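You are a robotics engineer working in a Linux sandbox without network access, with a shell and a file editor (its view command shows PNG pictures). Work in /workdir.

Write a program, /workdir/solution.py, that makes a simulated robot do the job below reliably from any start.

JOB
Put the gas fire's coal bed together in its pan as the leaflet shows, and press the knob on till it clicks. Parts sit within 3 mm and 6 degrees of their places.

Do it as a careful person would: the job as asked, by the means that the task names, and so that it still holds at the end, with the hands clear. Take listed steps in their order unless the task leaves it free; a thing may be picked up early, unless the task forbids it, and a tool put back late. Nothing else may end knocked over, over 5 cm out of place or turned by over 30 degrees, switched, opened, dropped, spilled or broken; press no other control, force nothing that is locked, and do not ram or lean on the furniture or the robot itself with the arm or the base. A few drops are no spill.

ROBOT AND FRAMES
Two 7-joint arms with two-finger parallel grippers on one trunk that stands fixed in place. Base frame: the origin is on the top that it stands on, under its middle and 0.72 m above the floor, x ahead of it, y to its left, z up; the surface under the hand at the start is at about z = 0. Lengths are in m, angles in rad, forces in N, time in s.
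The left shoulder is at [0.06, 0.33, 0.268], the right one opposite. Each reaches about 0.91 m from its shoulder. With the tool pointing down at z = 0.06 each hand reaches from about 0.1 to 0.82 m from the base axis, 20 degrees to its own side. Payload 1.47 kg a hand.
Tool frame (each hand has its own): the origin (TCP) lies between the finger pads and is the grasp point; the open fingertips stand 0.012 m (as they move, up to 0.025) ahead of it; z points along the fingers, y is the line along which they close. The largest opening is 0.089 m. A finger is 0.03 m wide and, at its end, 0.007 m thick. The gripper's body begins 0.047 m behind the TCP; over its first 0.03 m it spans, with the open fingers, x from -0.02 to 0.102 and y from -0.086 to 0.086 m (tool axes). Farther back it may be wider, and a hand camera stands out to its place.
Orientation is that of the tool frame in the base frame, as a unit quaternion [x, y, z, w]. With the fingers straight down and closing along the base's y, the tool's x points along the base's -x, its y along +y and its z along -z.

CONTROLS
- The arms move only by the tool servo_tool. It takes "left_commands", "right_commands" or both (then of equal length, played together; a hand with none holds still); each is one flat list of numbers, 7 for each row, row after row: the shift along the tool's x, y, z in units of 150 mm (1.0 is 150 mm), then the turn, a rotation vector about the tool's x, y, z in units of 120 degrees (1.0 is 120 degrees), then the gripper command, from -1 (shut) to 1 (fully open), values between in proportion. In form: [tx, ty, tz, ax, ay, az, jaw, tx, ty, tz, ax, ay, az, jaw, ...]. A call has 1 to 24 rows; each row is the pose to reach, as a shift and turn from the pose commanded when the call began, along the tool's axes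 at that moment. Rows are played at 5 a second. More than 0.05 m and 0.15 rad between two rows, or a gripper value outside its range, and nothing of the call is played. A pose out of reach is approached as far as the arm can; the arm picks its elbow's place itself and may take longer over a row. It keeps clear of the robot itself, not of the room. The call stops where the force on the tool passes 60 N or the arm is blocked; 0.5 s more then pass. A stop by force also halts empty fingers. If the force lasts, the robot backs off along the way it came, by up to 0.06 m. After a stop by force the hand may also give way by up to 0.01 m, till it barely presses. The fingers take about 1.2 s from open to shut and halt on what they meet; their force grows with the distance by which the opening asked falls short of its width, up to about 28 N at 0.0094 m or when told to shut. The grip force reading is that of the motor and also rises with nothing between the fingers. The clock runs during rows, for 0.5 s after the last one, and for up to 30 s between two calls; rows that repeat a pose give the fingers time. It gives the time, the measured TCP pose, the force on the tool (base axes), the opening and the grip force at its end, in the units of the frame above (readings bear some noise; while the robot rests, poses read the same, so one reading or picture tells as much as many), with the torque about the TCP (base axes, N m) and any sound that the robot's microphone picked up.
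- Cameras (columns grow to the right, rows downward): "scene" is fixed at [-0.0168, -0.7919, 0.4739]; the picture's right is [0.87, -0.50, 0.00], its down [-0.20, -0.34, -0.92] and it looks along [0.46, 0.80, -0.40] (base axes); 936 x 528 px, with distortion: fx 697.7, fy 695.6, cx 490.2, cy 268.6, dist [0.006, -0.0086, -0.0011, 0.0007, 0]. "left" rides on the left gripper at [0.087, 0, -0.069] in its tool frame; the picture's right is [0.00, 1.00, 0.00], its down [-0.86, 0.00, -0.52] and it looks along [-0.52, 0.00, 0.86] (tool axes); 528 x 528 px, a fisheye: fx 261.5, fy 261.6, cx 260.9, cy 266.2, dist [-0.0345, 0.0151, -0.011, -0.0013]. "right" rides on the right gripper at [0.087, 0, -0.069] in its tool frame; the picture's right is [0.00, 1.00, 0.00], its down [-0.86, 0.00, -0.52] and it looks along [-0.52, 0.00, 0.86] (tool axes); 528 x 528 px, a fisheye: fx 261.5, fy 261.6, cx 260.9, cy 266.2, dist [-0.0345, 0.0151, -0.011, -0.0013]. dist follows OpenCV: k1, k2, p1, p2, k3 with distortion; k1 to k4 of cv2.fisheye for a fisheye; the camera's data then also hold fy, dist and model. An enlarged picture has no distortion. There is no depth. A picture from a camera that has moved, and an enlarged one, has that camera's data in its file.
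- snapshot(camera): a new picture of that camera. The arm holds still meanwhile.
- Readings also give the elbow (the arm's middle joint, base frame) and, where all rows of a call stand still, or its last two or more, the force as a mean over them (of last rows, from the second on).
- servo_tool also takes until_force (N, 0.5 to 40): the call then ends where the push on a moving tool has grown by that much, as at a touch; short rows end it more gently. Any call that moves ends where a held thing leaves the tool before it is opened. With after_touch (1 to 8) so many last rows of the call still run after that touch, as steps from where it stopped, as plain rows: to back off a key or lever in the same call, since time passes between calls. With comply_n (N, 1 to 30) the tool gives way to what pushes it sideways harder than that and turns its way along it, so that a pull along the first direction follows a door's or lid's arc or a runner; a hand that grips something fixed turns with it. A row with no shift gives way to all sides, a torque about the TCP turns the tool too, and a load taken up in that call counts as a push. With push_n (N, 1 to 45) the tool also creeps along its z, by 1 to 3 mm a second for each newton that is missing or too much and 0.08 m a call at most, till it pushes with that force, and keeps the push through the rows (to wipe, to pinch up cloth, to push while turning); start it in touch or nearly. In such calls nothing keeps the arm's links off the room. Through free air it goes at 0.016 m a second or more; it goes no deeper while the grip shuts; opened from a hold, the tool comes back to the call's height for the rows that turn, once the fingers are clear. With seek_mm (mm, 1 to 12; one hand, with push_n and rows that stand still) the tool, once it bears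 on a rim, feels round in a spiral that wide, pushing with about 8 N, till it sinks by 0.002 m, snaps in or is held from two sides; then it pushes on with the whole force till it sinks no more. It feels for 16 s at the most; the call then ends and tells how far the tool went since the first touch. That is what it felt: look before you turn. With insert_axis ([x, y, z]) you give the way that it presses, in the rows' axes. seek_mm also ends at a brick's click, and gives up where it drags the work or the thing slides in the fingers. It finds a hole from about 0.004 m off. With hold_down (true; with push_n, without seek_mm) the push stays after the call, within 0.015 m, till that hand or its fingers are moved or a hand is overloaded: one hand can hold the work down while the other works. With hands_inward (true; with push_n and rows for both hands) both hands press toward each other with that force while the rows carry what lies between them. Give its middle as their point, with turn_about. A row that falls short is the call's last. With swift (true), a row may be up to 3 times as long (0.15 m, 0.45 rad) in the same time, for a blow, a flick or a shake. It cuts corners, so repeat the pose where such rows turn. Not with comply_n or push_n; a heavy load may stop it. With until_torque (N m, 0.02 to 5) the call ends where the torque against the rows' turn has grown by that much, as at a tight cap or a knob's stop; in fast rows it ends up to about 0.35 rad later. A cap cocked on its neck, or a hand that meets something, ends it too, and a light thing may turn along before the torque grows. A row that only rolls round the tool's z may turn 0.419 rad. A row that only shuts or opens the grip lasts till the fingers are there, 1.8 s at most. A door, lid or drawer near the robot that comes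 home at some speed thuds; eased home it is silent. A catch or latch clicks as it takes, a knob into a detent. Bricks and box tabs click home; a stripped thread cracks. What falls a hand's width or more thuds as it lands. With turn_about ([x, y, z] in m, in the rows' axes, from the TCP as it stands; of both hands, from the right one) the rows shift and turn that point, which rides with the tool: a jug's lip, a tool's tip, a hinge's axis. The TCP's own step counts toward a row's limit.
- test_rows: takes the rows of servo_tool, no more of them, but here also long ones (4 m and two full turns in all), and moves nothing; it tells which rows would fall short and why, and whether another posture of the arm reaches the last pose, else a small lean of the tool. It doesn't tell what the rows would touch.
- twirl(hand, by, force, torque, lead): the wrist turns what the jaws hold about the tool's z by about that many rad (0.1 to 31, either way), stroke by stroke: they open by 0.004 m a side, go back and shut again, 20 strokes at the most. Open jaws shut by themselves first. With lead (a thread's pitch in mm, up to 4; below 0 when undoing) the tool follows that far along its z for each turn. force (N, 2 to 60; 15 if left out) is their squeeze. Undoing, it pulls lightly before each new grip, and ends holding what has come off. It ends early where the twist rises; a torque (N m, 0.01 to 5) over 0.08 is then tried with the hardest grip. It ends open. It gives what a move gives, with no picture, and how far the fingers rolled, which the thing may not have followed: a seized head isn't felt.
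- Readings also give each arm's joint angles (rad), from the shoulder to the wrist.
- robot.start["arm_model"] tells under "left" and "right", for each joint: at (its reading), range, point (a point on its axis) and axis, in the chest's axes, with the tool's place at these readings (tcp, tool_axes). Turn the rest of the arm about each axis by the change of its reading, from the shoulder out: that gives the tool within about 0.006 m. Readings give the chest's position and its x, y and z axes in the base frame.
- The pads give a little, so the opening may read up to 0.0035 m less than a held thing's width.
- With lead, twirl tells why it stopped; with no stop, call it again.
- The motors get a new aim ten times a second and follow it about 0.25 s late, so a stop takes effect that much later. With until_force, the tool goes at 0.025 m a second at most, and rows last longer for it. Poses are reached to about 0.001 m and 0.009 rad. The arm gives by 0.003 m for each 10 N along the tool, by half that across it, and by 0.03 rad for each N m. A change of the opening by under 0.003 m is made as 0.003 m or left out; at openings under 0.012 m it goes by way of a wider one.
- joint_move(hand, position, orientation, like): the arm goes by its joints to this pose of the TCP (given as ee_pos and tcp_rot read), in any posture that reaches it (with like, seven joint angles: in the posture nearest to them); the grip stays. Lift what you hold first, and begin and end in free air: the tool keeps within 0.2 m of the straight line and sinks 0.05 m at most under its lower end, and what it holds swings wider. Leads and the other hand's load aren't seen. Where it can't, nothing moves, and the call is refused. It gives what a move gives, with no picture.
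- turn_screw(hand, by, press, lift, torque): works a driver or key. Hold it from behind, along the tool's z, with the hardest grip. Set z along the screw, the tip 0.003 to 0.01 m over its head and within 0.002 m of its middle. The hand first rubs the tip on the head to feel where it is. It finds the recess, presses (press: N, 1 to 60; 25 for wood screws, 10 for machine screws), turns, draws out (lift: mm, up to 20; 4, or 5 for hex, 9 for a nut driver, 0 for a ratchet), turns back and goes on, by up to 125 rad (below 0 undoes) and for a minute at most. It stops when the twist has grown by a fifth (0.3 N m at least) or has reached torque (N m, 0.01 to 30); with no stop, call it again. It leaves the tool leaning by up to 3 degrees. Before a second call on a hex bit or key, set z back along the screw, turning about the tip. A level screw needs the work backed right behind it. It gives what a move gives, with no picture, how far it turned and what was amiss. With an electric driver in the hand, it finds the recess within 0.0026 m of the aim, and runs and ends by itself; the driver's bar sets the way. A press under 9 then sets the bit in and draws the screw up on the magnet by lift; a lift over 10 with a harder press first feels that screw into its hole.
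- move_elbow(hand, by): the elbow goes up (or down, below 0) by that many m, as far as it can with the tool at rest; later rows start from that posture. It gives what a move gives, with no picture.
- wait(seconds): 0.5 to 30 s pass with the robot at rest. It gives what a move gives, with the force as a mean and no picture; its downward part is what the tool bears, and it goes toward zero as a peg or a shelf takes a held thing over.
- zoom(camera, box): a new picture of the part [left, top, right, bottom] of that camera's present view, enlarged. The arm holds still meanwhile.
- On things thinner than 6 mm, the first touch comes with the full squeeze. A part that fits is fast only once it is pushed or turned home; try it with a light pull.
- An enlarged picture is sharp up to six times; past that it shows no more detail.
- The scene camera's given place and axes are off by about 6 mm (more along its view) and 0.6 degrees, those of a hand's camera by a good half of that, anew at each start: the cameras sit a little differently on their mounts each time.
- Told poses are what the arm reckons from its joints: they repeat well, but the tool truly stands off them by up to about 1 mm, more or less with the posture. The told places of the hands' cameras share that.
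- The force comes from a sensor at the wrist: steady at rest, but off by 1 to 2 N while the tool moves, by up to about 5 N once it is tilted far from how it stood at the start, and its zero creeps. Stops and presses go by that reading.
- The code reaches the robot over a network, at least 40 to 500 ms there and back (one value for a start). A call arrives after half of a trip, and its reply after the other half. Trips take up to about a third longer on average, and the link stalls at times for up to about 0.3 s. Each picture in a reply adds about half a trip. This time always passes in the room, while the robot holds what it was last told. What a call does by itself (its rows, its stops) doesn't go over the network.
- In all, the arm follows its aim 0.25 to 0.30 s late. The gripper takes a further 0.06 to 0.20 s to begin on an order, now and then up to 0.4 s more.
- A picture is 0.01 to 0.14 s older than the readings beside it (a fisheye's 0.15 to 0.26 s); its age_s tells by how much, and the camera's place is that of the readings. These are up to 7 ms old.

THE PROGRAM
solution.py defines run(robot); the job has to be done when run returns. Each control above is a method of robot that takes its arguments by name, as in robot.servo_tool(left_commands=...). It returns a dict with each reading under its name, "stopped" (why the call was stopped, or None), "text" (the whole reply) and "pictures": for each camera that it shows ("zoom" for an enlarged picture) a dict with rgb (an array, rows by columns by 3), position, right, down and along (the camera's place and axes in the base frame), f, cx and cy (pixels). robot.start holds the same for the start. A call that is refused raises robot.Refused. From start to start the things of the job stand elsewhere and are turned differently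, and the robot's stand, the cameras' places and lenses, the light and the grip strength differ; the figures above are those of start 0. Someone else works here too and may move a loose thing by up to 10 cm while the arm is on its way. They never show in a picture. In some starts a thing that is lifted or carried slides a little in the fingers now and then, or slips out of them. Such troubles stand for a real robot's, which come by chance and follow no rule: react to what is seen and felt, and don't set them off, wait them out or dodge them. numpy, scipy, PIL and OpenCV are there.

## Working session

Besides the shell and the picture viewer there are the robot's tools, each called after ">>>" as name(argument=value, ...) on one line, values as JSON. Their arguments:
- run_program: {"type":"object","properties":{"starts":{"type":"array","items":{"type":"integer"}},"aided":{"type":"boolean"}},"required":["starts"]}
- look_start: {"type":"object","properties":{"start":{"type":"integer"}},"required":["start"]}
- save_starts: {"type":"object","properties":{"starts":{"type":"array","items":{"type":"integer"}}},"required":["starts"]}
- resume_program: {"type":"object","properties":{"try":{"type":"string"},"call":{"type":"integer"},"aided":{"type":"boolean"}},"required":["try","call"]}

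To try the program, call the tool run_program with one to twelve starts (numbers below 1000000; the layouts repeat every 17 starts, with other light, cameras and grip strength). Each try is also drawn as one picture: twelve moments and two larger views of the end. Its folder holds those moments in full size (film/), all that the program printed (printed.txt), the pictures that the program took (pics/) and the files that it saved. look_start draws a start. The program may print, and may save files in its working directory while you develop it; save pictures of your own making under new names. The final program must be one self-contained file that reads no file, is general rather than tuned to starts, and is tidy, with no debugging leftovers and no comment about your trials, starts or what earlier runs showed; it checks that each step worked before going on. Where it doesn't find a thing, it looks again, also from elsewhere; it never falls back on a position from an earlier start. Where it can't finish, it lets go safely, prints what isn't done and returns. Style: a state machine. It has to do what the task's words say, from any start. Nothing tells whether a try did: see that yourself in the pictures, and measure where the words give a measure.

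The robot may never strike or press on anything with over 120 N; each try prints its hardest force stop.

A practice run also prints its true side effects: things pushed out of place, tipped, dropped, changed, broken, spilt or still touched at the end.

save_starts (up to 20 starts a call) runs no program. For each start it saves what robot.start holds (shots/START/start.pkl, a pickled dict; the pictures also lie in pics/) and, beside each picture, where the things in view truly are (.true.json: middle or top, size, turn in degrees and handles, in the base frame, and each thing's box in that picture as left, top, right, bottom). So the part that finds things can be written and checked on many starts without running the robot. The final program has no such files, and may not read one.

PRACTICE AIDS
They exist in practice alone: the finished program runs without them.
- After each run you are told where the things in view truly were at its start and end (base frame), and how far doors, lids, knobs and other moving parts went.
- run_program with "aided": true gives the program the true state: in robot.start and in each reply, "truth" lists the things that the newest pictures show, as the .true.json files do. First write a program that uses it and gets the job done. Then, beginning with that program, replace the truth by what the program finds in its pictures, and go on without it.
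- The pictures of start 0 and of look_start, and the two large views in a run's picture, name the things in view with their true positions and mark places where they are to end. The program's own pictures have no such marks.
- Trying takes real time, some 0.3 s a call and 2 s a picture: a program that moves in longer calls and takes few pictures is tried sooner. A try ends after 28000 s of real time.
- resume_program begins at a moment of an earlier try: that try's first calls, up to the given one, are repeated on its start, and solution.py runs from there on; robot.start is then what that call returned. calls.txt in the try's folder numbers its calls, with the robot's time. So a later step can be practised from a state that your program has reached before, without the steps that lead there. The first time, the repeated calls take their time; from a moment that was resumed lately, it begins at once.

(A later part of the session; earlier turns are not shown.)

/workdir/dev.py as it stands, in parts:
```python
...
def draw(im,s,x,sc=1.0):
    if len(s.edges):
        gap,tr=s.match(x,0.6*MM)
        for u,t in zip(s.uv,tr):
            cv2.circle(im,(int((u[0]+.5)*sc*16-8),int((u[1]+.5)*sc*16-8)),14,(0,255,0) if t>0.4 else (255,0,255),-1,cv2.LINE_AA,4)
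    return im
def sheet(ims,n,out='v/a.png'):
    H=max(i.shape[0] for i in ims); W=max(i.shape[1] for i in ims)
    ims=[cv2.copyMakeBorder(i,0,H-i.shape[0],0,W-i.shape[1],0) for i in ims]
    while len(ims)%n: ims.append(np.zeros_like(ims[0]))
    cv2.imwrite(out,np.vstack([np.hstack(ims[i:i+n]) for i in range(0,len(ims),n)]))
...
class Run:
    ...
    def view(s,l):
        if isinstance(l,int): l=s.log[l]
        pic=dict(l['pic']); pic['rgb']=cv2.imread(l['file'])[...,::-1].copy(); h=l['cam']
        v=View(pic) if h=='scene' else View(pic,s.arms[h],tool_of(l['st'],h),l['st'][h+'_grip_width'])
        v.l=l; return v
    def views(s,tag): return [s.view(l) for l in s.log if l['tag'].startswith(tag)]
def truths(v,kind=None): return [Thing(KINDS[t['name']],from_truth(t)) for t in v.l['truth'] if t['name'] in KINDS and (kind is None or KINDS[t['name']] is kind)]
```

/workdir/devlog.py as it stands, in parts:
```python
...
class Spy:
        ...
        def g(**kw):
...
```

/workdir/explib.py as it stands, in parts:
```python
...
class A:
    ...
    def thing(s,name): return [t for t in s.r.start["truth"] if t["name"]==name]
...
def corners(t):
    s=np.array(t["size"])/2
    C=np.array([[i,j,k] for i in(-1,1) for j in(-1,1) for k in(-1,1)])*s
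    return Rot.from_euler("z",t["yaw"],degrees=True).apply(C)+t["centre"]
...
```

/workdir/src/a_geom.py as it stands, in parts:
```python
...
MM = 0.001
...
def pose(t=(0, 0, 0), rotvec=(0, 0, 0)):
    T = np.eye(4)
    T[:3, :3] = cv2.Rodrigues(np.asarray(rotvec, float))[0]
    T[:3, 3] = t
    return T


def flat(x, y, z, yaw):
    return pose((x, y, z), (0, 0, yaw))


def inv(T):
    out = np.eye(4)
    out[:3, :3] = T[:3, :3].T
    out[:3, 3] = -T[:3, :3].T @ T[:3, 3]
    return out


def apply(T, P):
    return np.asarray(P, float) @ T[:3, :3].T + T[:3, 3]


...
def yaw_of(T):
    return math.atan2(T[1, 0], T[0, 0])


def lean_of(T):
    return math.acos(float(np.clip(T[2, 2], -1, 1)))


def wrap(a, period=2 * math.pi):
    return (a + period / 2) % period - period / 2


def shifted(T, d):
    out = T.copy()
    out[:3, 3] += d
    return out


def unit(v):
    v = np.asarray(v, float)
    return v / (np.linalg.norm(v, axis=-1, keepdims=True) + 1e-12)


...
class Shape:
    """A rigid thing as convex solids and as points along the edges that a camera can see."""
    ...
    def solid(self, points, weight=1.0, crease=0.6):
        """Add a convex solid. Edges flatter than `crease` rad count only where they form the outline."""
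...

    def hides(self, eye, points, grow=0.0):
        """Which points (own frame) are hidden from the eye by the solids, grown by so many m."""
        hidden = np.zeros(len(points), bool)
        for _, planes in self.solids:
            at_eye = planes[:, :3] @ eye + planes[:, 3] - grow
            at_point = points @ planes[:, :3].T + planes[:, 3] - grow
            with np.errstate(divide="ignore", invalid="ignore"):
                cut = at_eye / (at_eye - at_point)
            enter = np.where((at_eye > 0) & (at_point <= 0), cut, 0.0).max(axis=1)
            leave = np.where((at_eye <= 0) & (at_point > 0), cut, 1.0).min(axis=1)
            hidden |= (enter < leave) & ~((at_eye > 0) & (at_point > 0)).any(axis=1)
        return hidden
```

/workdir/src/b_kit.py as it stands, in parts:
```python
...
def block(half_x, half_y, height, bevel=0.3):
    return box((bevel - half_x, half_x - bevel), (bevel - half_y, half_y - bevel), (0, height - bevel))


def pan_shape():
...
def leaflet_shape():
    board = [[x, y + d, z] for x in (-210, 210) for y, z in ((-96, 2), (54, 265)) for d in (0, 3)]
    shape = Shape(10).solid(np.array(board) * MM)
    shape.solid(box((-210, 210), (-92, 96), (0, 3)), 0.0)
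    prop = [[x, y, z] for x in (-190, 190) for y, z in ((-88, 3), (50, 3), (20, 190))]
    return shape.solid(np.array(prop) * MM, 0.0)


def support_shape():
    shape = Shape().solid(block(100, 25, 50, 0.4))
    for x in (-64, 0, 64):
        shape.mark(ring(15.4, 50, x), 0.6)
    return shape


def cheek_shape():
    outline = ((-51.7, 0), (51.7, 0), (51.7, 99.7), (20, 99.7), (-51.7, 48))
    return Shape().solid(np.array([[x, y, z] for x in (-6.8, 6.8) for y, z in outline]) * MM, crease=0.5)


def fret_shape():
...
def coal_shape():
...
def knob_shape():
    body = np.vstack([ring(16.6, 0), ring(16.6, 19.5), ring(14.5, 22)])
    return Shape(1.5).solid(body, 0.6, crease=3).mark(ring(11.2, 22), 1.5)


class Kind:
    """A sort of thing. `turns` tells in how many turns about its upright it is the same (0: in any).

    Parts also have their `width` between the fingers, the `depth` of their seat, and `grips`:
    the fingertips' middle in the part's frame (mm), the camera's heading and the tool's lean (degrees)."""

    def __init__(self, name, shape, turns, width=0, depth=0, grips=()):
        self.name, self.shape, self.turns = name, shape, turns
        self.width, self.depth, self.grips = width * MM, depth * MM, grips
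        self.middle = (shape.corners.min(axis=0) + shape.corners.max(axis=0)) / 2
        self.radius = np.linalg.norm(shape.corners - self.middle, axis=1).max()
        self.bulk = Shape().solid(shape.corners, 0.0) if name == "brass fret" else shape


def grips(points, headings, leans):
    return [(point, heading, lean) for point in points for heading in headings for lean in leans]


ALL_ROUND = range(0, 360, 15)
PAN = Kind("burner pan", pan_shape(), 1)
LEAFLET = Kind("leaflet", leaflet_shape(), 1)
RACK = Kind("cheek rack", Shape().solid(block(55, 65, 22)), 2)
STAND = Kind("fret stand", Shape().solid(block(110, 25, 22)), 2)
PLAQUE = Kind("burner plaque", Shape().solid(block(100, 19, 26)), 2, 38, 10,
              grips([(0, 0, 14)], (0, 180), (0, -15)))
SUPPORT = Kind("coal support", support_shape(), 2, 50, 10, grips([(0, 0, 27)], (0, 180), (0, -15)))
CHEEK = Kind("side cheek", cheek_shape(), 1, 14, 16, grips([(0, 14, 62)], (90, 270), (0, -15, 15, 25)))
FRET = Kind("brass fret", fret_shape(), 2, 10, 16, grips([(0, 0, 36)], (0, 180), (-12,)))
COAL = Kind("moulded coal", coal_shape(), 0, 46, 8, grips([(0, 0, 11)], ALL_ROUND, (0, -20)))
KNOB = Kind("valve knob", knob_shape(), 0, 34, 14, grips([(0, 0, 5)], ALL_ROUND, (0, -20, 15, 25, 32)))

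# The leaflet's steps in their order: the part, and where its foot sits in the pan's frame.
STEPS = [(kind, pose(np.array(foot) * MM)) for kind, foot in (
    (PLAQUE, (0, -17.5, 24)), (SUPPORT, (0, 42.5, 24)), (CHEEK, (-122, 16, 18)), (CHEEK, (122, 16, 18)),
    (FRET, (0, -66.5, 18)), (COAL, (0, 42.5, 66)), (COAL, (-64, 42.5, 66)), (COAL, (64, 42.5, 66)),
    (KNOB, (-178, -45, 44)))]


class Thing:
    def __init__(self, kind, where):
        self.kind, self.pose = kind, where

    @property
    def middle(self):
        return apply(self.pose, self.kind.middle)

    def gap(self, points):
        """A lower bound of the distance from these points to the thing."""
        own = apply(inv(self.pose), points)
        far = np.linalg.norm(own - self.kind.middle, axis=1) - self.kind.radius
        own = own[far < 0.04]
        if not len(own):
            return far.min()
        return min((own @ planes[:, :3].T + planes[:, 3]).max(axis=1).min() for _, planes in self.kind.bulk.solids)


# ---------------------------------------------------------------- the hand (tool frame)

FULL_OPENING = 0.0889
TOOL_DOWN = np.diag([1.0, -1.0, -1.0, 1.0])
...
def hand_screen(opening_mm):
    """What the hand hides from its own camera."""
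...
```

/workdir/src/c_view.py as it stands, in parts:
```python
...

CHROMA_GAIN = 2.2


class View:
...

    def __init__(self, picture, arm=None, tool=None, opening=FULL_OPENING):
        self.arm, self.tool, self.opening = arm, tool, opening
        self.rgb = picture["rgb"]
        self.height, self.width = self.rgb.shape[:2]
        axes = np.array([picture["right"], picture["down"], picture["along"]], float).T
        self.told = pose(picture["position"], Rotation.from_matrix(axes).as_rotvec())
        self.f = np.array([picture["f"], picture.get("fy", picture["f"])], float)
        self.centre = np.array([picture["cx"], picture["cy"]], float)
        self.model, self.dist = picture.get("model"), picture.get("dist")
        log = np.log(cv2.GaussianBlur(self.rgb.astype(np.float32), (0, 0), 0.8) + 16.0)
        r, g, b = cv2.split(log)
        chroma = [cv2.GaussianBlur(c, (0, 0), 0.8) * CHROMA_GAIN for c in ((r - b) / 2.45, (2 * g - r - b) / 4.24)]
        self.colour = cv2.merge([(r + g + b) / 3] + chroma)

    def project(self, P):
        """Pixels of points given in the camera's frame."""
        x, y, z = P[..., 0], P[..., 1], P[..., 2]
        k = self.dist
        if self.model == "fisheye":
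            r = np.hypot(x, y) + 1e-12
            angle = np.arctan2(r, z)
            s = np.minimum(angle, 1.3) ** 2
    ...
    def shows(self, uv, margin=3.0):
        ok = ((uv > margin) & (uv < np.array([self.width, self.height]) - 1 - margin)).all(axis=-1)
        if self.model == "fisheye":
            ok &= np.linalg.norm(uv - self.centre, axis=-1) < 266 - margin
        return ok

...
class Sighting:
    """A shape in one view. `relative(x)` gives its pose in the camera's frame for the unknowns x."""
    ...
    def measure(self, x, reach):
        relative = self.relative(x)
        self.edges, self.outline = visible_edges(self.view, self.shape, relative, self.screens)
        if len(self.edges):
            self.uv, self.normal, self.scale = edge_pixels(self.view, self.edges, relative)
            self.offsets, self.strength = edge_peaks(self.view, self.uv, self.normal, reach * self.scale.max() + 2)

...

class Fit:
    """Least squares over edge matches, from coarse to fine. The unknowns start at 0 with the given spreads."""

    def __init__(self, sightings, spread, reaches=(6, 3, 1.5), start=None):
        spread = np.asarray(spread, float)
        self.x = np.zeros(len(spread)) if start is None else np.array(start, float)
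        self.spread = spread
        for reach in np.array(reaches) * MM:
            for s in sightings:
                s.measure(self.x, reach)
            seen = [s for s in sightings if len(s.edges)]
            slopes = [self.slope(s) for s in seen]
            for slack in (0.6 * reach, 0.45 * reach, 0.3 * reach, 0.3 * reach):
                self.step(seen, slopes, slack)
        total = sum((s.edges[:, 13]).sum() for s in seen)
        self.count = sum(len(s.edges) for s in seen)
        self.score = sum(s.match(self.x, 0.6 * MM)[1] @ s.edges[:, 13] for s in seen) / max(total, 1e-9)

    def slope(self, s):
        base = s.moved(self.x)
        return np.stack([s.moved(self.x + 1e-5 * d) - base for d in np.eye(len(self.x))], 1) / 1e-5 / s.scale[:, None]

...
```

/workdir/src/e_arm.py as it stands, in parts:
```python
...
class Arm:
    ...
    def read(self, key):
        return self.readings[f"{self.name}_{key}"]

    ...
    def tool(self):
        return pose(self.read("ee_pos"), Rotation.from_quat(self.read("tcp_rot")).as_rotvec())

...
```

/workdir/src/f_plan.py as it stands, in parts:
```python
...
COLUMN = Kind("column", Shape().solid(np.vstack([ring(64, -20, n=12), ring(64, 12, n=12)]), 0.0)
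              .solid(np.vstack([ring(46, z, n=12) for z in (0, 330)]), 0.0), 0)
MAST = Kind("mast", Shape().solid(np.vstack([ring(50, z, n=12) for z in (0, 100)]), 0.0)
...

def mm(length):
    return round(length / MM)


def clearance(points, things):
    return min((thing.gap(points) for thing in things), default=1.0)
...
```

View /workdir/v/a.png

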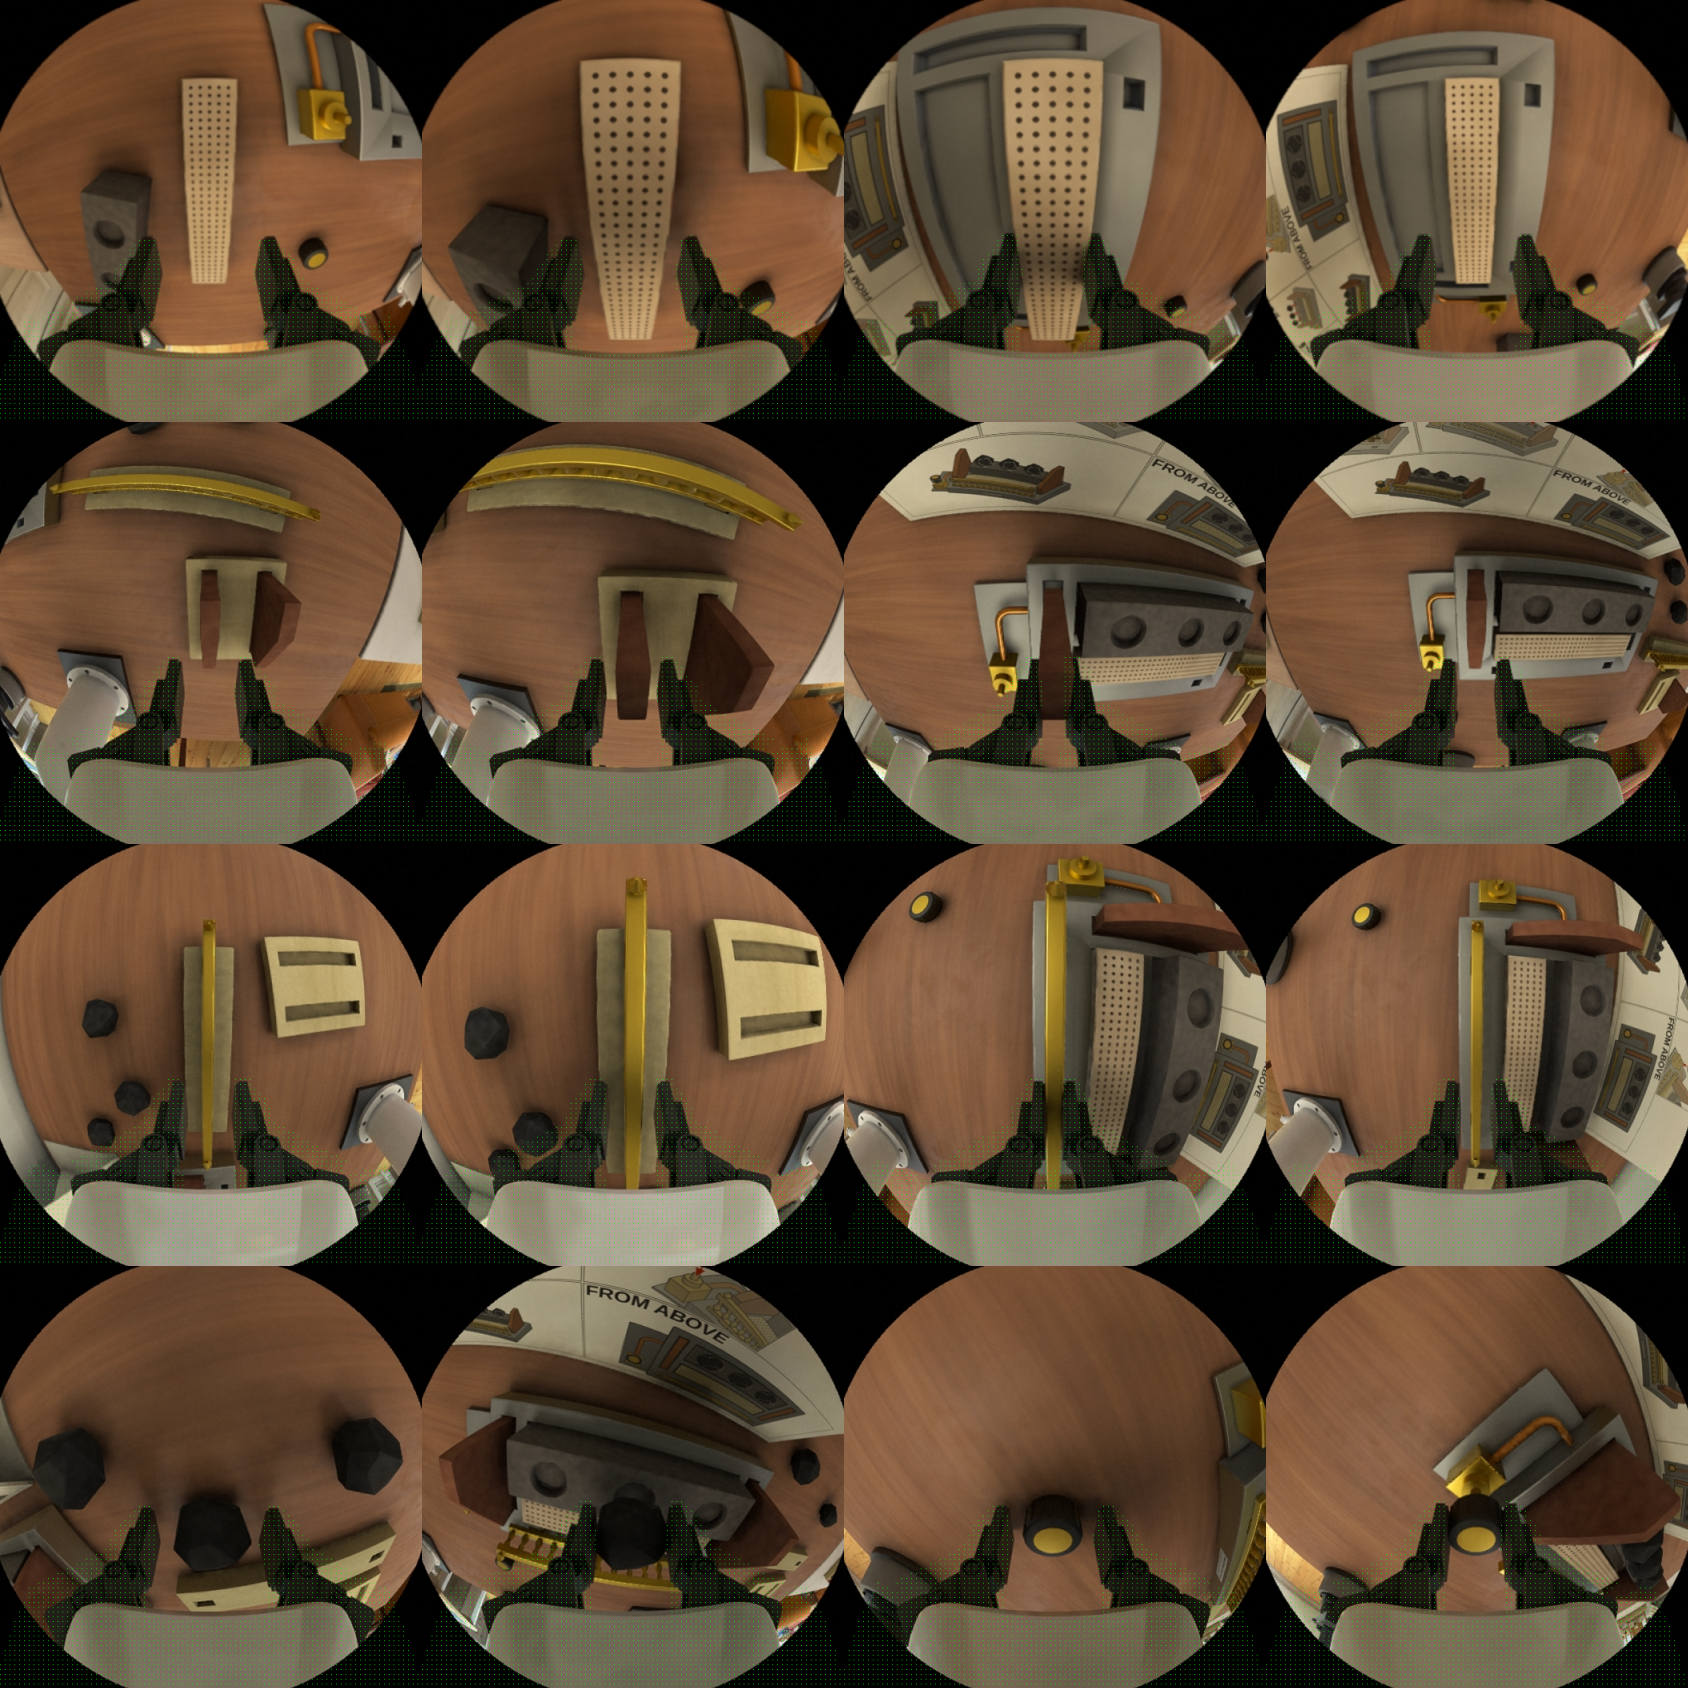

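```bash
cd /workdir && python - <<'E'
s=open('src/b_kit.py').read()
a=s.index('class Kind:'); b=s.index('# The leaflet\'s steps')
new='''class Kind:
    """A sort of thing. `turns` tells in how many turns about its upright it is the same (0: in any).

    Parts also have their `width` between the fingers, the `depth` of their seat, and `grips`:
    the fingertips' middle in the part's frame (mm), the camera's heading and the tool's lean (degrees)."""

    def __init__(self, name, shape, turns=0, paints=(), width=0, depth=0, grips=()):
        self.name, self.shape, self.turns, self.paints = name, shape, turns, paints
        self.width, self.depth, self.grips = width * MM, depth * MM, grips
        low, high = shape.corners.min(axis=0), shape.corners.max(axis=0)
        self.middle = (low + high) / 2
        self.radius = np.linalg.norm(shape.corners - self.middle, axis=1).max()
        self.bulk = Shape().solid(shape.corners, 0.0)
        points = np.random.default_rng(0).uniform(low, high, (3000, 3))
        self.inner = points[shape.depth_of(points) > 3 * MM][:32]


def grips(points, headings, leans):
    return [(point, heading, lean) for point in points for heading in headings for lean in leans]


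# Log brightness, red against blue and green against both, beside the gripper's grey; then their spreads.
PAPER = ((-0.05, 0.03, 0.00), (0.25, 0.10, 0.05))
STEEL = ((-0.40, -0.01, 0.00), (0.25, 0.10, 0.04))
SLATE = ((-0.65, 0.00, -0.01), (0.27, 0.10, 0.04))
BLACK = ((-1.25, 0.02, 0.00), (0.25, 0.11, 0.05))
CREAM = ((-0.15, 0.22, 0.05), (0.28, 0.10, 0.04))
CARD = ((-0.28, 0.28, 0.06), (0.30, 0.10, 0.05))
BRICK = ((-0.93, 0.54, -0.07), (0.30, 0.16, 0.07))
BRASS = ((-0.40, 0.90, 0.27), (0.50, 0.30, 0.11))

ALL_ROUND = range(0, 360, 15)
PAN = Kind("burner pan", pan_shape(), 1, [STEEL])
LEAFLET = Kind("leaflet", leaflet_shape(), 1, [PAPER])
RACK = Kind("cheek rack", Shape().solid(block(55, 65, 22)), 2, [CARD, BRICK])
STAND = Kind("fret stand", Shape().solid(block(110, 25, 22)), 2, [CARD, BRASS])
PLAQUE = Kind("burner plaque", Shape().solid(block(100, 19, 26)), 2, [CREAM], 38, 10,
              grips([(0, 0, 14)], (0, 180), (0, -15)))
SUPPORT = Kind("coal support", support_shape(), 2, [SLATE], 50, 10, grips([(0, 0, 27)], (0, 180), (0, -15)))
CHEEK = Kind("side cheek", cheek_shape(), 1, [BRICK], 14, 16, grips([(0, 14, 62)], (90, 270), (0, -15, 15, 25)))
FRET = Kind("brass fret", fret_shape(), 2, [BRASS], 10, 16, grips([(0, 0, 36)], (0, 180), (-12,)))
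COAL = Kind("moulded coal", coal_shape(), 0, [BLACK], 46, 8, grips([(0, 0, 11)], ALL_ROUND, (0, -20)))
KNOB = Kind("valve knob", knob_shape(), 0, [BLACK, BRASS], 34, 14,
            grips([(0, 0, 5)], ALL_ROUND, (0, -20, 15, 25, 32)))

'''
s=s[:a]+new+s[b:]
a=s.index('class Thing:'); b=s.index('# ---------------------------------------------------------------- the hand')
s=s[:a]+'''class Thing:
    """A thing at its pose. `score` tells how well the pictures bore that out, from 0 to 1."""

    def __init__(self, kind, where, score=0.0):
        self.kind, self.pose, self.score = kind, where, score

    @property
    def middle(self):
        return apply(self.pose, self.kind.middle)

    def gap(self, points):
        """A lower bound of the distance from these points to the thing; below 0 inside it."""
        own = apply(inv(self.pose), points)
        far = np.linalg.norm(own - self.kind.middle, axis=1) - self.kind.radius
        own = own[far < 0.04]
        if not len(own):
            return far.min()
        return -(self.kind.bulk if self.kind is FRET else self.kind.shape).depth_of(own).max()


'''+s[b:]
open('src/b_kit.py','w').write(s)
s=open('src/a_geom.py').read()
s=s.replace('''    def hides(self, eye''','''    def depth_of(self, points):
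        """How deep each point (own frame) lies inside the solids; below 0 outside."""
        return np.max([-(points @ planes[:, :3].T + planes[:, 3]).max(axis=1) for _, planes in self.solids], axis=0)

    def hides(self, eye''')
s=s.replace('''def unit(v):''','''def nudged(T, x, about):
    """T shifted by x[:3] and turned by x[3:6] about a point, all in the frame that T is given in."""
    return pose(about + x[:3], x[3:6]) @ shifted(T, -about)


def mm(length):
    return round(length / MM)


def unit(v):''')
open('src/a_geom.py','w').write(s)
s=open('src/f_plan.py').read()
s=s.replace('''def mm(length):
    return round(length / MM)


''','').replace("), 0.0), 0)","), 0.0))")
open('src/f_plan.py','w').write(s)
s=open('src/c_view.py').read()
s=s.replace('''        self.colour = cv2.merge([(r + g + b) / 3] + chroma)
''','''        self.colour = cv2.merge([(r + g + b) / 3] + chroma)
        if self.model == "fisheye":
            arm.grey = np.median(self.colour[GRIPPER_PATCH].reshape(-1, 3), axis=0)
        self.colour -= arm.grey

    @property
    def camera(self):
        return self.told @ self.arm.mount
''').replace("CHROMA_GAIN = 2.2\n","CHROMA_GAIN = 2.2\nGRIPPER_PATCH = np.s_[460:500, 200:320]\n").replace("def __init__(self, picture, arm=None, tool=None, opening=FULL_OPENING):","def __init__(self, picture, arm, tool, opening):")
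open('src/c_view.py','w').write(s)
E
cat > src/d_find.py <<'E'


# ---------------------------------------------------------------- finding things

GRAIN = 0.002
RESTING = np.array([8, 8, 1.5, 0.1, 0.1, 150]) * MM


def likeness(colours, paints):
    """How well colours match one of these paints, from 0 to 1."""
    off = np.min([(((colours - mean) / spread) ** 2).sum(axis=-1) for mean, spread in paints], axis=0)
    return 1 / (1 + (off / 6) ** 2)


def screens_for(view, thing, others):
    """What may hide parts of a thing in a view: the hand, and other things near the line of sight."""
    eye, back = view.camera[:3, 3], inv(view.camera)
    screens = [(hand_screen(mm(view.opening)), back @ view.tool)]
    sight = unit(thing.middle - eye)
    for other in others:
        if np.linalg.norm(np.cross(other.middle - eye, sight)) < other.kind.radius + thing.kind.radius:
            screens.append((other.kind.shape, back @ other.pose))
    return screens


def paint_match(view, thing, screens):
    """How well the picture has the thing's colour where it should be, and the share of it that is in view."""
    points = apply(inv(view.camera) @ thing.pose, thing.kind.inner)
    uv = view.project(points)
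    seen = view.shows(uv) & (points[:, 2] > 0.01)
    for shape, relative in screens:
        seen &= ~shape.hides(inv(relative)[:3, 3], apply(inv(relative), points))
    if not seen.any():
        return 0.0, 0.0
    return float(likeness(view.sample(uv[None, seen])[0], thing.kind.paints).mean()), float(seen.mean())


def refine(views, thing, others, spread=RESTING, reaches=(8, 4, 2, 1.5)):
    """The thing moved to where its edges match the views best, with a score for that match."""
    def moved(x):
        return nudged(thing.pose, x, thing.middle)

    sightings = [Sighting(view, thing.kind.shape, lambda x, back=inv(view.camera): back @ moved(x),
                          screens_for(view, thing, others)) for view in views]
    fit = Fit(sightings, spread, reaches)
    found = Thing(thing.kind, moved(fit.x))
    paint, share = np.array([paint_match(s.view, found, s.screens) for s in sightings]).T
    found.score = fit.score * min(1.0, 1.4 * (paint @ share) / (share.sum() + 1e-9)) * min(1.0, 3 * share.sum())
    found.info = (round(fit.score, 2), paint.round(2), share.round(2))
    return found


class Overhead:
    """A view redrawn on the table's plane, with the direction of the edge at each place."""

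    def __init__(self, view, table):
        self.view, self.table, self.eye = view, table, view.camera[:3, 3]
        self.half = int(min(1.9 * (self.eye[2] - table), 0.62) / GRAIN)
        steps = np.arange(-self.half, self.half + 1) * GRAIN
        x, y = np.meshgrid(self.eye[0] + steps, self.eye[1] + steps)
        ground = np.stack([x, y, np.full_like(x, table)], axis=-1)
        uv = view.project(apply(inv(view.camera), ground))
        self.colour = view.sample(uv)
        coarse = apply(inv(view.tool), ground[::3, ::3])
        hidden = hand_screen(mm(view.opening)).hides(apply(inv(view.tool), self.eye), coarse.reshape(-1, 3), 2 * MM)
        hidden = cv2.resize(hidden.reshape(coarse.shape[:2]).astype(np.uint8), x.shape) > 0
        self.seen = (view.shows(uv, 6) & ~hidden).astype(np.float32)
        gx, gy = (cv2.Sobel(self.colour, cv2.CV_32F, *d, scale=1 / 8) for d in ((1, 0), (0, 1)))
        xx, yy, xy = (gx * gx).sum(2), (gy * gy).sum(2), (gx * gy).sum(2)
        double_angle = cv2.merge([xx - yy, 2 * xy]) * (self.seen / (xx + yy + 0.035 ** 2))[..., None]
        double_angle = 1.6 * cv2.GaussianBlur(double_angle, (0, 0), 1.6)
        double_angle /= np.maximum(np.linalg.norm(double_angle, axis=2, keepdims=True), 1.0)
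        self.edges = np.dstack([double_angle, self.seen])

    def sample(self, image, x, y, z):
        """The image's values for points given from the eye."""
        scale = (self.table - self.eye[2]) / GRAIN / z
        return cv2.remap(image, x * scale + self.half, y * scale + self.half, cv2.INTER_NEAREST)

    def match(self, kind, paint, places, T):
        """How well a thing at pose T, shifted to each of the places, matches the edges and its colour."""
        e = kind.shape.edges
        pick = np.searchsorted(np.cumsum(e[:, 13]), (np.arange(160) + 0.5) / 160 * e[:, 13].sum())
        point, along, face_a, face_b = (e[pick, i:i + 3] @ T[:3, :3].T for i in (0, 3, 6, 9))
        point, outline_only = point + T[:3, 3] - self.eye, e[pick, 12] > 0
        point, along, face_a, face_b, places = (a.astype(np.float32) for a in (point, along, face_a, face_b, places))
        a, b = (places @ face[:, :2].T + (point * face).sum(1) < 0 for face in (face_a, face_b))
        visible = (a != b) | (a & b & ~outline_only)
        x, y, z = places[:, :1] + point[:, 0], places[:, 1:] + point[:, 1], point[:, 2]
        u, v = along[:, 0] * z - x * along[:, 2], along[:, 1] * z - y * along[:, 2]
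        found = self.sample(self.edges, x, y, z)
        agree = (found[..., 0] * (v * v - u * u) - 2 * found[..., 1] * u * v) / (u * u + v * v + 1e-9)
        weight = visible * np.where(a != b, np.float32(1.0), np.float32(0.5))
        edges = (agree * weight).sum(1) / np.maximum((found[..., 2] * weight).sum(1), 0.7 * weight.sum(1) + 1e-6)
        inner = (apply(T, kind.inner) - self.eye).astype(np.float32)
        colour = self.sample(paint, places[:, :1] + inner[:, 0], places[:, 1:] + inner[:, 1], inner[:, 2])
        return edges * np.minimum(1.0, 0.25 + colour.mean(axis=1))

    def candidates(self, kind, rest, allowed, count):
        """The likeliest poses of a thing that lies like `rest`, at places for which `allowed` holds."""
        paint = (likeness(self.colour, kind.paints) * self.seen).astype(np.float32)
        rest = shifted(rest, -apply(rest, kind.middle) * (1, 1, 0))
        middle = apply(rest, kind.middle)
        pitch = 0.004 + 0.02 * kind.radius
        steps = np.arange(-self.half * GRAIN, self.half * GRAIN, pitch)
        x, y = np.meshgrid(self.eye[0] + steps, self.eye[1] + steps)
        near = cv2.GaussianBlur(paint, (0, 0), 0.15 * kind.radius / GRAIN)
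        near = self.sample(near, *(np.float32(a) for a in (x - self.eye[0], y - self.eye[1], middle[2] - self.eye[2])))
        places = np.c_[x[near > 0.2], y[near > 0.2]]
        places = places[allowed(np.c_[places, np.full(len(places), middle[2])])]
        if not len(places):
            return []
        upright = lean_of(rest) < 0.1
        span = 2 * math.pi / (kind.turns or 1 if upright else 1)
        turns = math.ceil(span * kind.radius / pitch / 1.5) if kind.turns or not upright else 1
        poses = [flat(0, 0, 0, span * i / turns) @ rest for i in range(turns)]
        scores = np.array([self.match(kind, paint, places, T) for T in poses])
        found = []
        while len(found) < count and scores.max() > 0.2:
            turn, place = np.unravel_index(scores.argmax(), scores.shape)
            found.append(Thing(kind, shifted(poses[turn], (*places[place], 0)), float(scores.max())))
            alike = np.abs(wrap((np.arange(turns) - turn) * span / turns, span)) < 0.5
            scores[np.ix_(alike, np.linalg.norm(places - places[place], axis=1) < 0.025)] = 0
        return found
E
cat > t1.py <<'E'
exec(open('dev.py').read())
import time
def err(t,g):
    d=np.linalg.norm(t.middle[:2]-g.middle[:2]); a=abs(wrap(yaw_of(t.pose)-yaw_of(g.pose),2*math.pi/t.kind.turns)) if t.kind.turns else 0
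    return d*1000,math.degrees(a)
runs=sorted(glob.glob('runs/012*'))
for d in [runs[int(i)] for i in sys.argv[1].split(',')]:
    R=Run(d); vs=R.views('survey'); T=[]
    for v in vs:
        for t in truths(v):
            if not any(o.kind is t.kind and err(o,t)[0]<5 for o in T): T.append(t)
    table=[t for t in T if t.kind is PAN][0].pose[2,3]
    t0=time.time(); O=[Overhead(v,table) for v in vs]; print(d,'overhead %.1f'%(time.time()-t0))
    for kind in (PAN,LEAFLET,PLAQUE,SUPPORT,CHEEK,FRET,COAL,KNOB,RACK,STAND):
        t0=time.time(); C=[]; others=[t for t in T if t.kind in (PAN,LEAFLET) and t.kind is not kind and kind is not PAN]
        def allowed(P):
            ok=(P[:,0]>0)&(P[:,0]<0.78)&(np.abs(P[:,1])<0.8)
            for o in others: ok&=o.kind.bulk.depth_of(apply(inv(o.pose),P*(1,1,0)+(0,0,table+0.01)))<-0.005
            return ok
        for i,o in enumerate(O):
            C+=[(c,i) for c in o.candidates(kind,pose((0,0,table+(0.008 if kind in(CHEEK,FRET) else 0))),allowed,5)]
        t1=time.time(); out=[]
        for c,i in C:
            f=refine([vs[i]],c,others); e=min(err(f,g) for g in T if g.kind is kind)
            out.append((f.score,c.score,i,e,f.info))
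        out.sort(key=lambda o:-o[0])
        good=[o for o in out if o[3][0]<12 and o[3][1]<8]; bad=[o for o in out if not(o[3][0]<12 and o[3][1]<8)]
        print(' %-14s %.1f+%.1fs'%(kind.name,t1-t0,time.time()-t1),' '.join('%.2f/%.2f v%d'%o[:3] for o in good[:5]),'| BAD',' '.join('%.2f/%.2f v%d (%.0f,%.0f)'%(*o[:3],*o[3]) for o in bad[:2]))
E
python t1.py 0,5
```

```text
runs/012_start102 overhead 0.4Traceback (most recent call last):
  File "/workdir/t1.py", line 21, in <module>
    C+=[(c,i) for c in o.candidates(kind,pose((0,0,table+(0.008 if kind in(CHEEK,FRET) else 0))),allowed,5)]
                       ~~~~~~~~~~~~^^^^^^^^^^^^^^^^^^^^^^^^^^^^^^^^^^^^^^^^^^^^^^^^^^^^^^^^^^^^^^^^^^^^^^^^
  File "/workdir/src/d_find.py", line 108, in candidates
    near = self.sample(near, *(np.float32(a) for a in (x - self.eye[0], y - self.eye[1], middle[2] - self.eye[2])))
  File "/workdir/src/d_find.py", line 78, in sample
    return cv2.remap(image, x * scale + self.half, y * scale + self.half, cv2.INTER_NEAREST)
           ~~~~~~~~~^^^^^^^^^^^^^^^^^^^^^^^^^^^^^^^^^^^^^^^^^^^^^^^^^^^^^^^^^^^^^^^^^^^^^^^^
cv2.error: OpenCV(4.12.0) /io/opencv/modules/imgproc/src/imgwarp.cpp:1821: error: (-215:Assertion failed) ((map1.type() == CV_32FC2 || map1.type() == CV_16SC2) && map2.empty()) || (map1.type() == CV_32FC1 && map2.type() == CV_32FC1) in function 'remap'
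```

```bash
cd /workdir && sed -i 's|scale = (self.table - self.eye\[2\]) / GRAIN / z|scale = float(self.table - self.eye[2]) / GRAIN / z|' src/d_find.py && python t1.py 0,5
```

```text
runs/012_start102 overhead 0.4
 burner pan     4.8+0.4s 0.79/0.80 v0 0.75/0.75 v2 0.73/0.59 v1 | BAD 0.63/0.62 v2 (33,0) 0.62/0.48 v2 (49,0)
 leaflet        2.2+0.1s 0.92/0.70 v0 0.52/0.65 v1 | BAD 0.51/0.50 v3 (1036,2) 0.51/0.45 v0 (175,160)
 burner plaque  3.0+0.2s 0.78/0.88 v0 0.74/0.86 v1 | BAD 0.66/0.45 v3 (1199,88) 0.63/0.56 v1 (23,0)
 coal support   1.4+0.2s 0.77/0.78 v1 | BAD 0.49/0.63 v1 (28,0) 0.43/0.48 v1 (36,0)
 side cheek     7.0+0.1s 0.70/0.68 v3 0.69/0.56 v2 0.65/0.65 v3 0.58/0.67 v2 | BAD 0.66/0.61 v3 (468,112) 0.55/0.58 v2 (6,180)
 brass fret     4.2+0.3s 0.66/0.88 v2 0.66/0.88 v3 0.59/0.82 v0 | BAD 0.67/0.90 v3 (31,0) 0.63/0.76 v2 (34,0)
 moulded coal   0.1+0.1s 0.84/0.65 v0 0.81/0.79 v2 0.64/0.76 v2 0.62/0.72 v3 0.59/0.81 v0 | BAD 0.52/0.36 v0 (480,0) 0.44/0.35 v2 (488,0)
 valve knob     0.4+0.1s 0.50/0.69 v0 0.43/0.63 v1 0.38/0.52 v2 | BAD 0.49/0.52 v3 (469,0) 0.48/0.33 v1 (489,0)
 cheek rack     5.4+0.1s 0.75/0.65 v3 0.61/0.63 v2 0.49/0.62 v0 | BAD 0.60/0.51 v1 (1123,16) 0.57/0.59 v3 (31,0)
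 fret stand     5.2+0.2s 0.78/0.68 v3 0.66/0.74 v0 | BAD 0.80/0.57 v3 (513,89) 0.65/0.60 v3 (22,0)
runs/012_start107 overhead 0.3
 burner pan     4.2+0.3s 0.77/0.66 v2 0.73/0.67 v3 0.70/0.74 v0 | BAD 0.57/0.49 v0 (30,0) 0.54/0.56 v2 (61,180)Traceback (most recent call last):
  File "/workdir/t1.py", line 24, in <module>
    f=refine([vs[i]],c,others); e=min(err(f,g) for g in T if g.kind is kind)
                                  ~~~^^^^^^^^^^^^^^^^^^^^^^^^^^^^^^^^^^^^^^^
ValueError: min() iterable argument is empty
```

```bash
cd /workdir && python - <<'E'
s=open('src/c_view.py').read()
a=s.index("        total = sum((s.edges[:, 13]).sum() for s in seen)"); b=s.index("    def slope(self")
s=s[:a]+'''        self.score = sum(s.support(self.x) * s.edges[:, 13].sum() for s in seen)
        self.score /= sum(s.edges[:, 13].sum() for s in seen) + 1e-9

'''+s[b:]
s=s.replace('''

class Fit:''','''
    def support(self, x):
        """The share of the edges that the picture bears out; the worst borne out direction counts most."""
        trust, weight = self.match(x, 0.6 * MM)[1], self.edges[:, 13]
        angles = np.arange(12) * math.pi / 12
        facing = (self.normal @ [np.cos(angles), np.sin(angles)]) ** 6 * weight[:, None]
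        overall = trust @ weight / weight.sum()
        return math.sqrt(overall * ((trust @ facing + overall) / (facing.sum(axis=0) + 1)).min())


class Fit:''')
open('src/c_view.py','w').write(s)
s=open('src/d_find.py').read()
s=s.replace('''

class Overhead:''','''

def calibrate(views, pan, others):
    """How a camera sits on its hand and where the pan is, from views of the pan taken at several twists."""
    def relative(x, view):
        return inv(view.told @ pose(x[6:9], x[9:12])) @ nudged(pan.pose, x, pan.middle)

    sightings = [Sighting(view, PAN.shape, functools.partial(relative, view=view), screens_for(view, pan, others))
                 for view in views]
    spread = np.array([8, 8, 8, 1, 1, 30, 2.5, 2.5, 2.5, 5, 5, 5]) * MM
    fits = [Fit(sightings, spread, reaches) for reaches in ((14, 10, 7, 5, 3, 2, 1.5, 1.5), (7, 5, 3, 2, 1.5, 1.5))]
    fit = max(fits, key=lambda f: f.score)
    fit.x, fit.all = fit.x, [round(f.score, 2) for f in fits]
    calibrate.fit = fit
    return pose(fit.x[6:9], fit.x[9:12]), Thing(PAN, nudged(pan.pose, fit.x, pan.middle), fit.score)


class Overhead:''')
open('src/d_find.py','w').write(s)
E
cat > t2.py <<'E'
exec(open('dev.py').read())
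import time
M={}
for d in sorted(glob.glob('runs/012*')):
    R=Run(d); allv=R.views('calib')
    for h in ('left','right'):
        vs=[v for v in allv if v.arm.name==h]
        if not vs: continue
        T=truths(vs[0]); pan=[t for t in T if t.kind is PAN][0]
        others=[t for t in T if t.kind is not PAN and t.pose[2,3]>0.012]
        t0=time.time()
        p0=refine([vs[0]],pan,others,np.array([8,8,6,.1,.1,100])*MM)
        m,p=calibrate(vs,p0,others); f=calibrate.fit
        print(d[-3:],h[0],len(vs),f.all,'pan err',(1000*(p.pose[:3,3]-pan.pose[:3,3])).round(1),'%.1f'%math.degrees(wrap(yaw_of(p.pose)-yaw_of(pan.pose))),'mount',(f.x[6:]*1000).round(1),'%.1fs'%(time.time()-t0))
        M[d,h]=m; M[d,h,'pan']=p.pose
print((f.spread_left*1000).round(2))
pickle.dump(M,open('mounts.pkl','wb'))
E
python t2.py; python - <<'E'
import pickle,numpy as np
L=pickle.load(open('/workdir/layouts.pkl','rb'))
D={}
for k,l in L.items():
    l=l if isinstance(l,list) else list(l.values())
    pan=[t for t in l if t['name']=='burner pan'][0]['centre']
    for t in l: D.setdefault(t['name'],[]).append(np.r_[t['centre'][:2],np.array(t['centre'][:2])-pan[:2]])
for k,a in D.items(): print(k,np.min(a,0).round(2),np.max(a,0).round(2))
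E
```

```text
102 l 3 [np.float64(0.71), np.float64(0.71)] pan err [-0.5 -0.1  0.2] -0.5 mount [-0.9 -0.5 -0.3  1.7 -1.9  1.7] 0.2s
102 r 3 [np.float64(0.74), np.float64(0.74)] pan err [-0.4 -0.1 -1. ] -0.4 mount [ 3.4 -0.3 -0.2 -0.6  3.2 -0.4] 0.2s
103 r 3 [np.float64(0.44), np.float64(0.39)] pan err [-5.8 -4.7 -6.3] 0.3 mount [-3.2  0.4  0.2  2.2 -1.2  0.5] 0.2s
104 l 3 [np.float64(0.7), np.float64(0.7)] pan err [0.7 0.1 0.6] -0.4 mount [-2.6 -2.6 -1.5 -1.4  0.6  1.6] 0.2s
104 r 3 [np.float64(0.73), np.float64(0.73)] pan err [0.3 0.4 2. ] -0.1 mount [ 0.2  2.8  1.6 -4.   1.1 -0.2] 0.2s
105 l 3 [np.float64(0.72), np.float64(0.72)] pan err [-0.4  0.3 -2.6] -0.1 mount [-1.8 -5.3 -3.2  1.4  2.6  0.7] 0.2s
105 r 3 [np.float64(0.72), np.float64(0.72)] pan err [-0.   1.2  2.3] -0.4 mount [-0.4  1.1  0.7 -0.5 -3.1 -3.3] 0.2s
106 l 3 [np.float64(0.71), np.float64(0.71)] pan err [-0.6 -0.4 -2.5] -0.6 mount [ 1.7  0.2 -0.1  1.3 -2.1  0.6] 0.2s
106 r 3 [np.float64(0.66), np.float64(0.4)] pan err [ 0.3 -0.   4.3] -0.6 mount [ 0.9  4.5  2.8 -4.1 -1.9 -1.2] 0.2s
107 l 3 [np.float64(0.69), np.float64(0.69)] pan err [ 0.6 -0.4  0.3] -0.1 mount [-0.3  1.3  0.8 -2.1 -1.4 -0.4] 0.2s
107 r 3 [np.float64(0.76), np.float64(0.76)] pan err [ 0.5 -0.7 -5.3] -0.2 mount [-0.7 -3.1 -1.8 -1.6  3.3 -3.4] 0.2s
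108 l 3 [np.float64(0.71), np.float64(0.71)] pan err [ 0.1  0.2 -0.2] -0.2 mount [ 2.5 -1.8 -1.1 -1.2  0.9  0.4] 0.2s
108 r 3 [np.float64(0.73), np.float64(0.73)] pan err [-0.1  0.1  0.2] 0.2 mount [-0.1  1.9  0.9 -1.   2.7 -3.4] 0.2s
109 l 3 [np.float64(0.73), np.float64(0.73)] pan err [-0.3 -0.7 -0.6] -0.3 mount [-1.6 -3.1 -1.9  3.7 -8.3 -0.1] 0.2s
109 r 3 [np.float64(0.72), np.float64(0.72)] pan err [-0.  -1.3 -3.3] -0.0 mount [ 1.1 -0.7 -0.3 -5.5  1.2 -3.4] 0.2s
110 l 3 [np.float64(0.73), np.float64(0.73)] pan err [-0.2 -1.1 -3.5] 0.0 mount [ 2.  -0.2 -0.3  5.1 -5.3  3. ] 0.2s
110 r 3 [np.float64(0.7), np.float64(0.7)] pan err [ 0.1 -1.3 -1.6] 0.3 mount [ 0.2  1.1  0.5  3.9 -0.3 -3. ] 0.2s
111 l 3 [np.float64(0.73), np.float64(0.73)] pan err [ 0.4  0.1 -3.3] 0.2 mount [ 4.1 -2.3 -1.3 -6.1  0.6  2.3] 0.2s
111 r 3 [np.float64(0.67), np.float64(0.67)] pan err [-0.2  0.7 -2.9] 0.1 mount [ 5.3 -0.3  0.  -7.3 -2.2 -3.2] 0.2s
112 l 3 [np.float64(0.69), np.float64(0.69)] pan err [-0.6 -0.5 -2. ] -0.3 mount [-0.2 -2.  -1.2  0.   0.7  0.4] 0.2s
112 r 3 [np.float64(0.61), np.float64(0.61)] pan err [ 0.1 -0.4  1.7] -0.3 mount [ 5.   2.9  1.7 -0.5 -2.4 -3.2] 0.2s
113 l 3 [np.float64(0.71), np.float64(0.71)] pan err [-0.7 -0.4 -0.1] -0.5 mount [-2.1  0.6  0.1  2.2 -5.3  2.1] 0.2s
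113 r 3 [np.float64(0.64), np.float64(0.38)] pan err [-0.8 -0.5 -5.8] -0.1 mount [ 0.7 -4.  -2.4  5.8  2.3 -2.8] 0.2s
[0.19 0.16 2.4  0.95 0.98 4.59 0.75 1.39 2.08 2.09 2.4  4.33]
burner pan [ 0.3  -0.14  0.    0.  ] [0.44 0.32 0.   0.  ]
burner plaque [ 0.16  0.11 -0.13  0.2 ] [0.46 0.54 0.07 0.27]
coal support [ 0.09  0.22 -0.2   0.29] [0.45 0.67 0.02 0.38]
moulded coal [ 0.42 -0.53  0.01 -0.48] [ 0.61  0.11  0.26 -0.17]
side cheek [ 0.12 -0.58 -0.27 -0.56] [ 0.32 -0.03 -0.03 -0.29]
brass fret [ 0.34 -0.48 -0.07 -0.39] [ 0.43 -0.02  0.07 -0.32]
valve knob [ 0.1   0.   -0.27  0.02] [ 0.26  0.42 -0.12  0.15]
fret stand [ 0.34 -0.48 -0.07 -0.39] [ 0.43 -0.02  0.07 -0.32]
gas fire leaflet [ 0.57 -0.1   0.22 -0.11] [0.66 0.36 0.27 0.09]
cheek rack [ 0.14 -0.55 -0.27 -0.53] [ 0.32 -0.05 -0.03 -0.32]
short pine tree [ 0.24  0.77 -0.05  0.55] [0.6  0.89 0.15 0.59]
verandah post [ 0.15  0.8  -0.14  0.56] [0.52 0.96 0.08 0.67]
cedar slat [ 0.27 -1.   -0.16 -0.86] [ 0.36 -0.99 -0.07 -0.86]
fretwork beam [ 0.09  0.92 -0.21  0.62] [ 0.3   0.96 -0.05  0.67]
sale sign [ 0.22  0.97 -0.07  0.65] [ 0.22  0.97 -0.07  0.65]
```

```bash
cd /workdir && cat >> dev.py <<'E'
def mounted(d):
    R=Run(d); M=pickle.load(open('mounts.pkl','rb'))
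    for h,a in R.arms.items(): a.mount=M.get((R.d,h),np.eye(4)); a.pan=M.get((R.d,h,'pan'))
    return R
def show(v,things,others=(),sc=2,crop=None,size=600):
    ss=[Sighting(v,t.kind.shape,lambda x,t=t:inv(v.camera)@t.pose,screens_for(v,t,[o for o in list(others)+list(things) if o is not t])) for t in things]
    for s in ss: s.measure(0,0.002)
    uv=np.vstack([s.uv for s in ss if len(s.edges)]); c=(uv.min(0)+uv.max(0))/2; h=np.ptp(uv,axis=0).max()/2+12; sc=size/2/h
    im=cv2.resize(v.rgb[...,::-1],None,fx=sc,fy=sc,interpolation=cv2.INTER_CUBIC); im=(255*(im/255.)**0.7).astype(np.uint8)
    for s in ss: draw(im,s,0,sc)
    return cv2.getRectSubPix(im,(size,size),tuple((c*sc).astype(float)))
E
python - <<'E'
exec(open('dev.py').read())
ims=[]
for d in ('012_start107','012_start111'):
    R=mounted(d); v=R.views('calib')[2]; p=Thing(PAN,v.arm.pan); f=refine([v],p,[]); print(f.score,f.info); ims.append(show(v,[f],size=760))
for d in ('012_start107','012_start111'):
    R=mounted(d); row=[]
    for tag in ('calib','pre valve','pre mould','pre side'):
        v=R.views(tag)[0]; k={'c':KNOB,'v':KNOB,'m':COAL,'s':CHEEK}[tag.split()[-1][0]]; T=truths(v)
        t=min(truths(v,k),key=lambda t:np.linalg.norm(t.middle-v.tool[:3,3])); dz=v.arm.pan[2,3]-truths(v,PAN)[0].pose[2,3]; t.pose[2,3]+=dz
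        f=refine([v],t,[]); print(tag,f.score,f.info,(f.pose-t.pose)[:3,3]*1000); row.append(show(v,[f],size=380))
    ims.append(np.vstack([np.hstack(row[:2]),np.hstack(row[2:])]))
sheet(ims,2)
E
```

```text
0.7322694333022159 (np.float64(0.73), array([0.93]), array([1.]))
0.7243413658736739 (np.float64(0.72), array([0.92]), array([1.]))
calib 0.82995745889208 (np.float64(0.83), array([0.77]), array([1.])) [ 1.    -0.129 -0.064]
pre valve 0.831185873689247 (np.float64(0.83), array([0.88]), array([1.])) [0.633 0.478 2.271]
pre mould 0.9600217389849861 (np.float64(0.96), array([0.94]), array([1.])) [-1.059 -0.252 -0.277]
pre side 0.6372675794302093 (np.float64(0.64), array([0.91]), array([1.])) [ 0.477 -0.523  0.72 ]
calib 0.8509122795889513 (np.float64(0.85), array([0.74]), array([1.])) [-0.356 -0.124 -0.145]
pre valve 0.7890027206914869 (np.float64(0.81), array([0.69]), array([1.])) [-0.833 -0.501  2.247]
pre mould 0.9674522822666825 (np.float64(0.97), array([0.99]), array([1.])) [-1.289  1.322 -0.608]
pre side 0.5224540103450352 (np.float64(0.52), array([0.98]), array([1.])) [ 2.173 -0.12   2.313]
```

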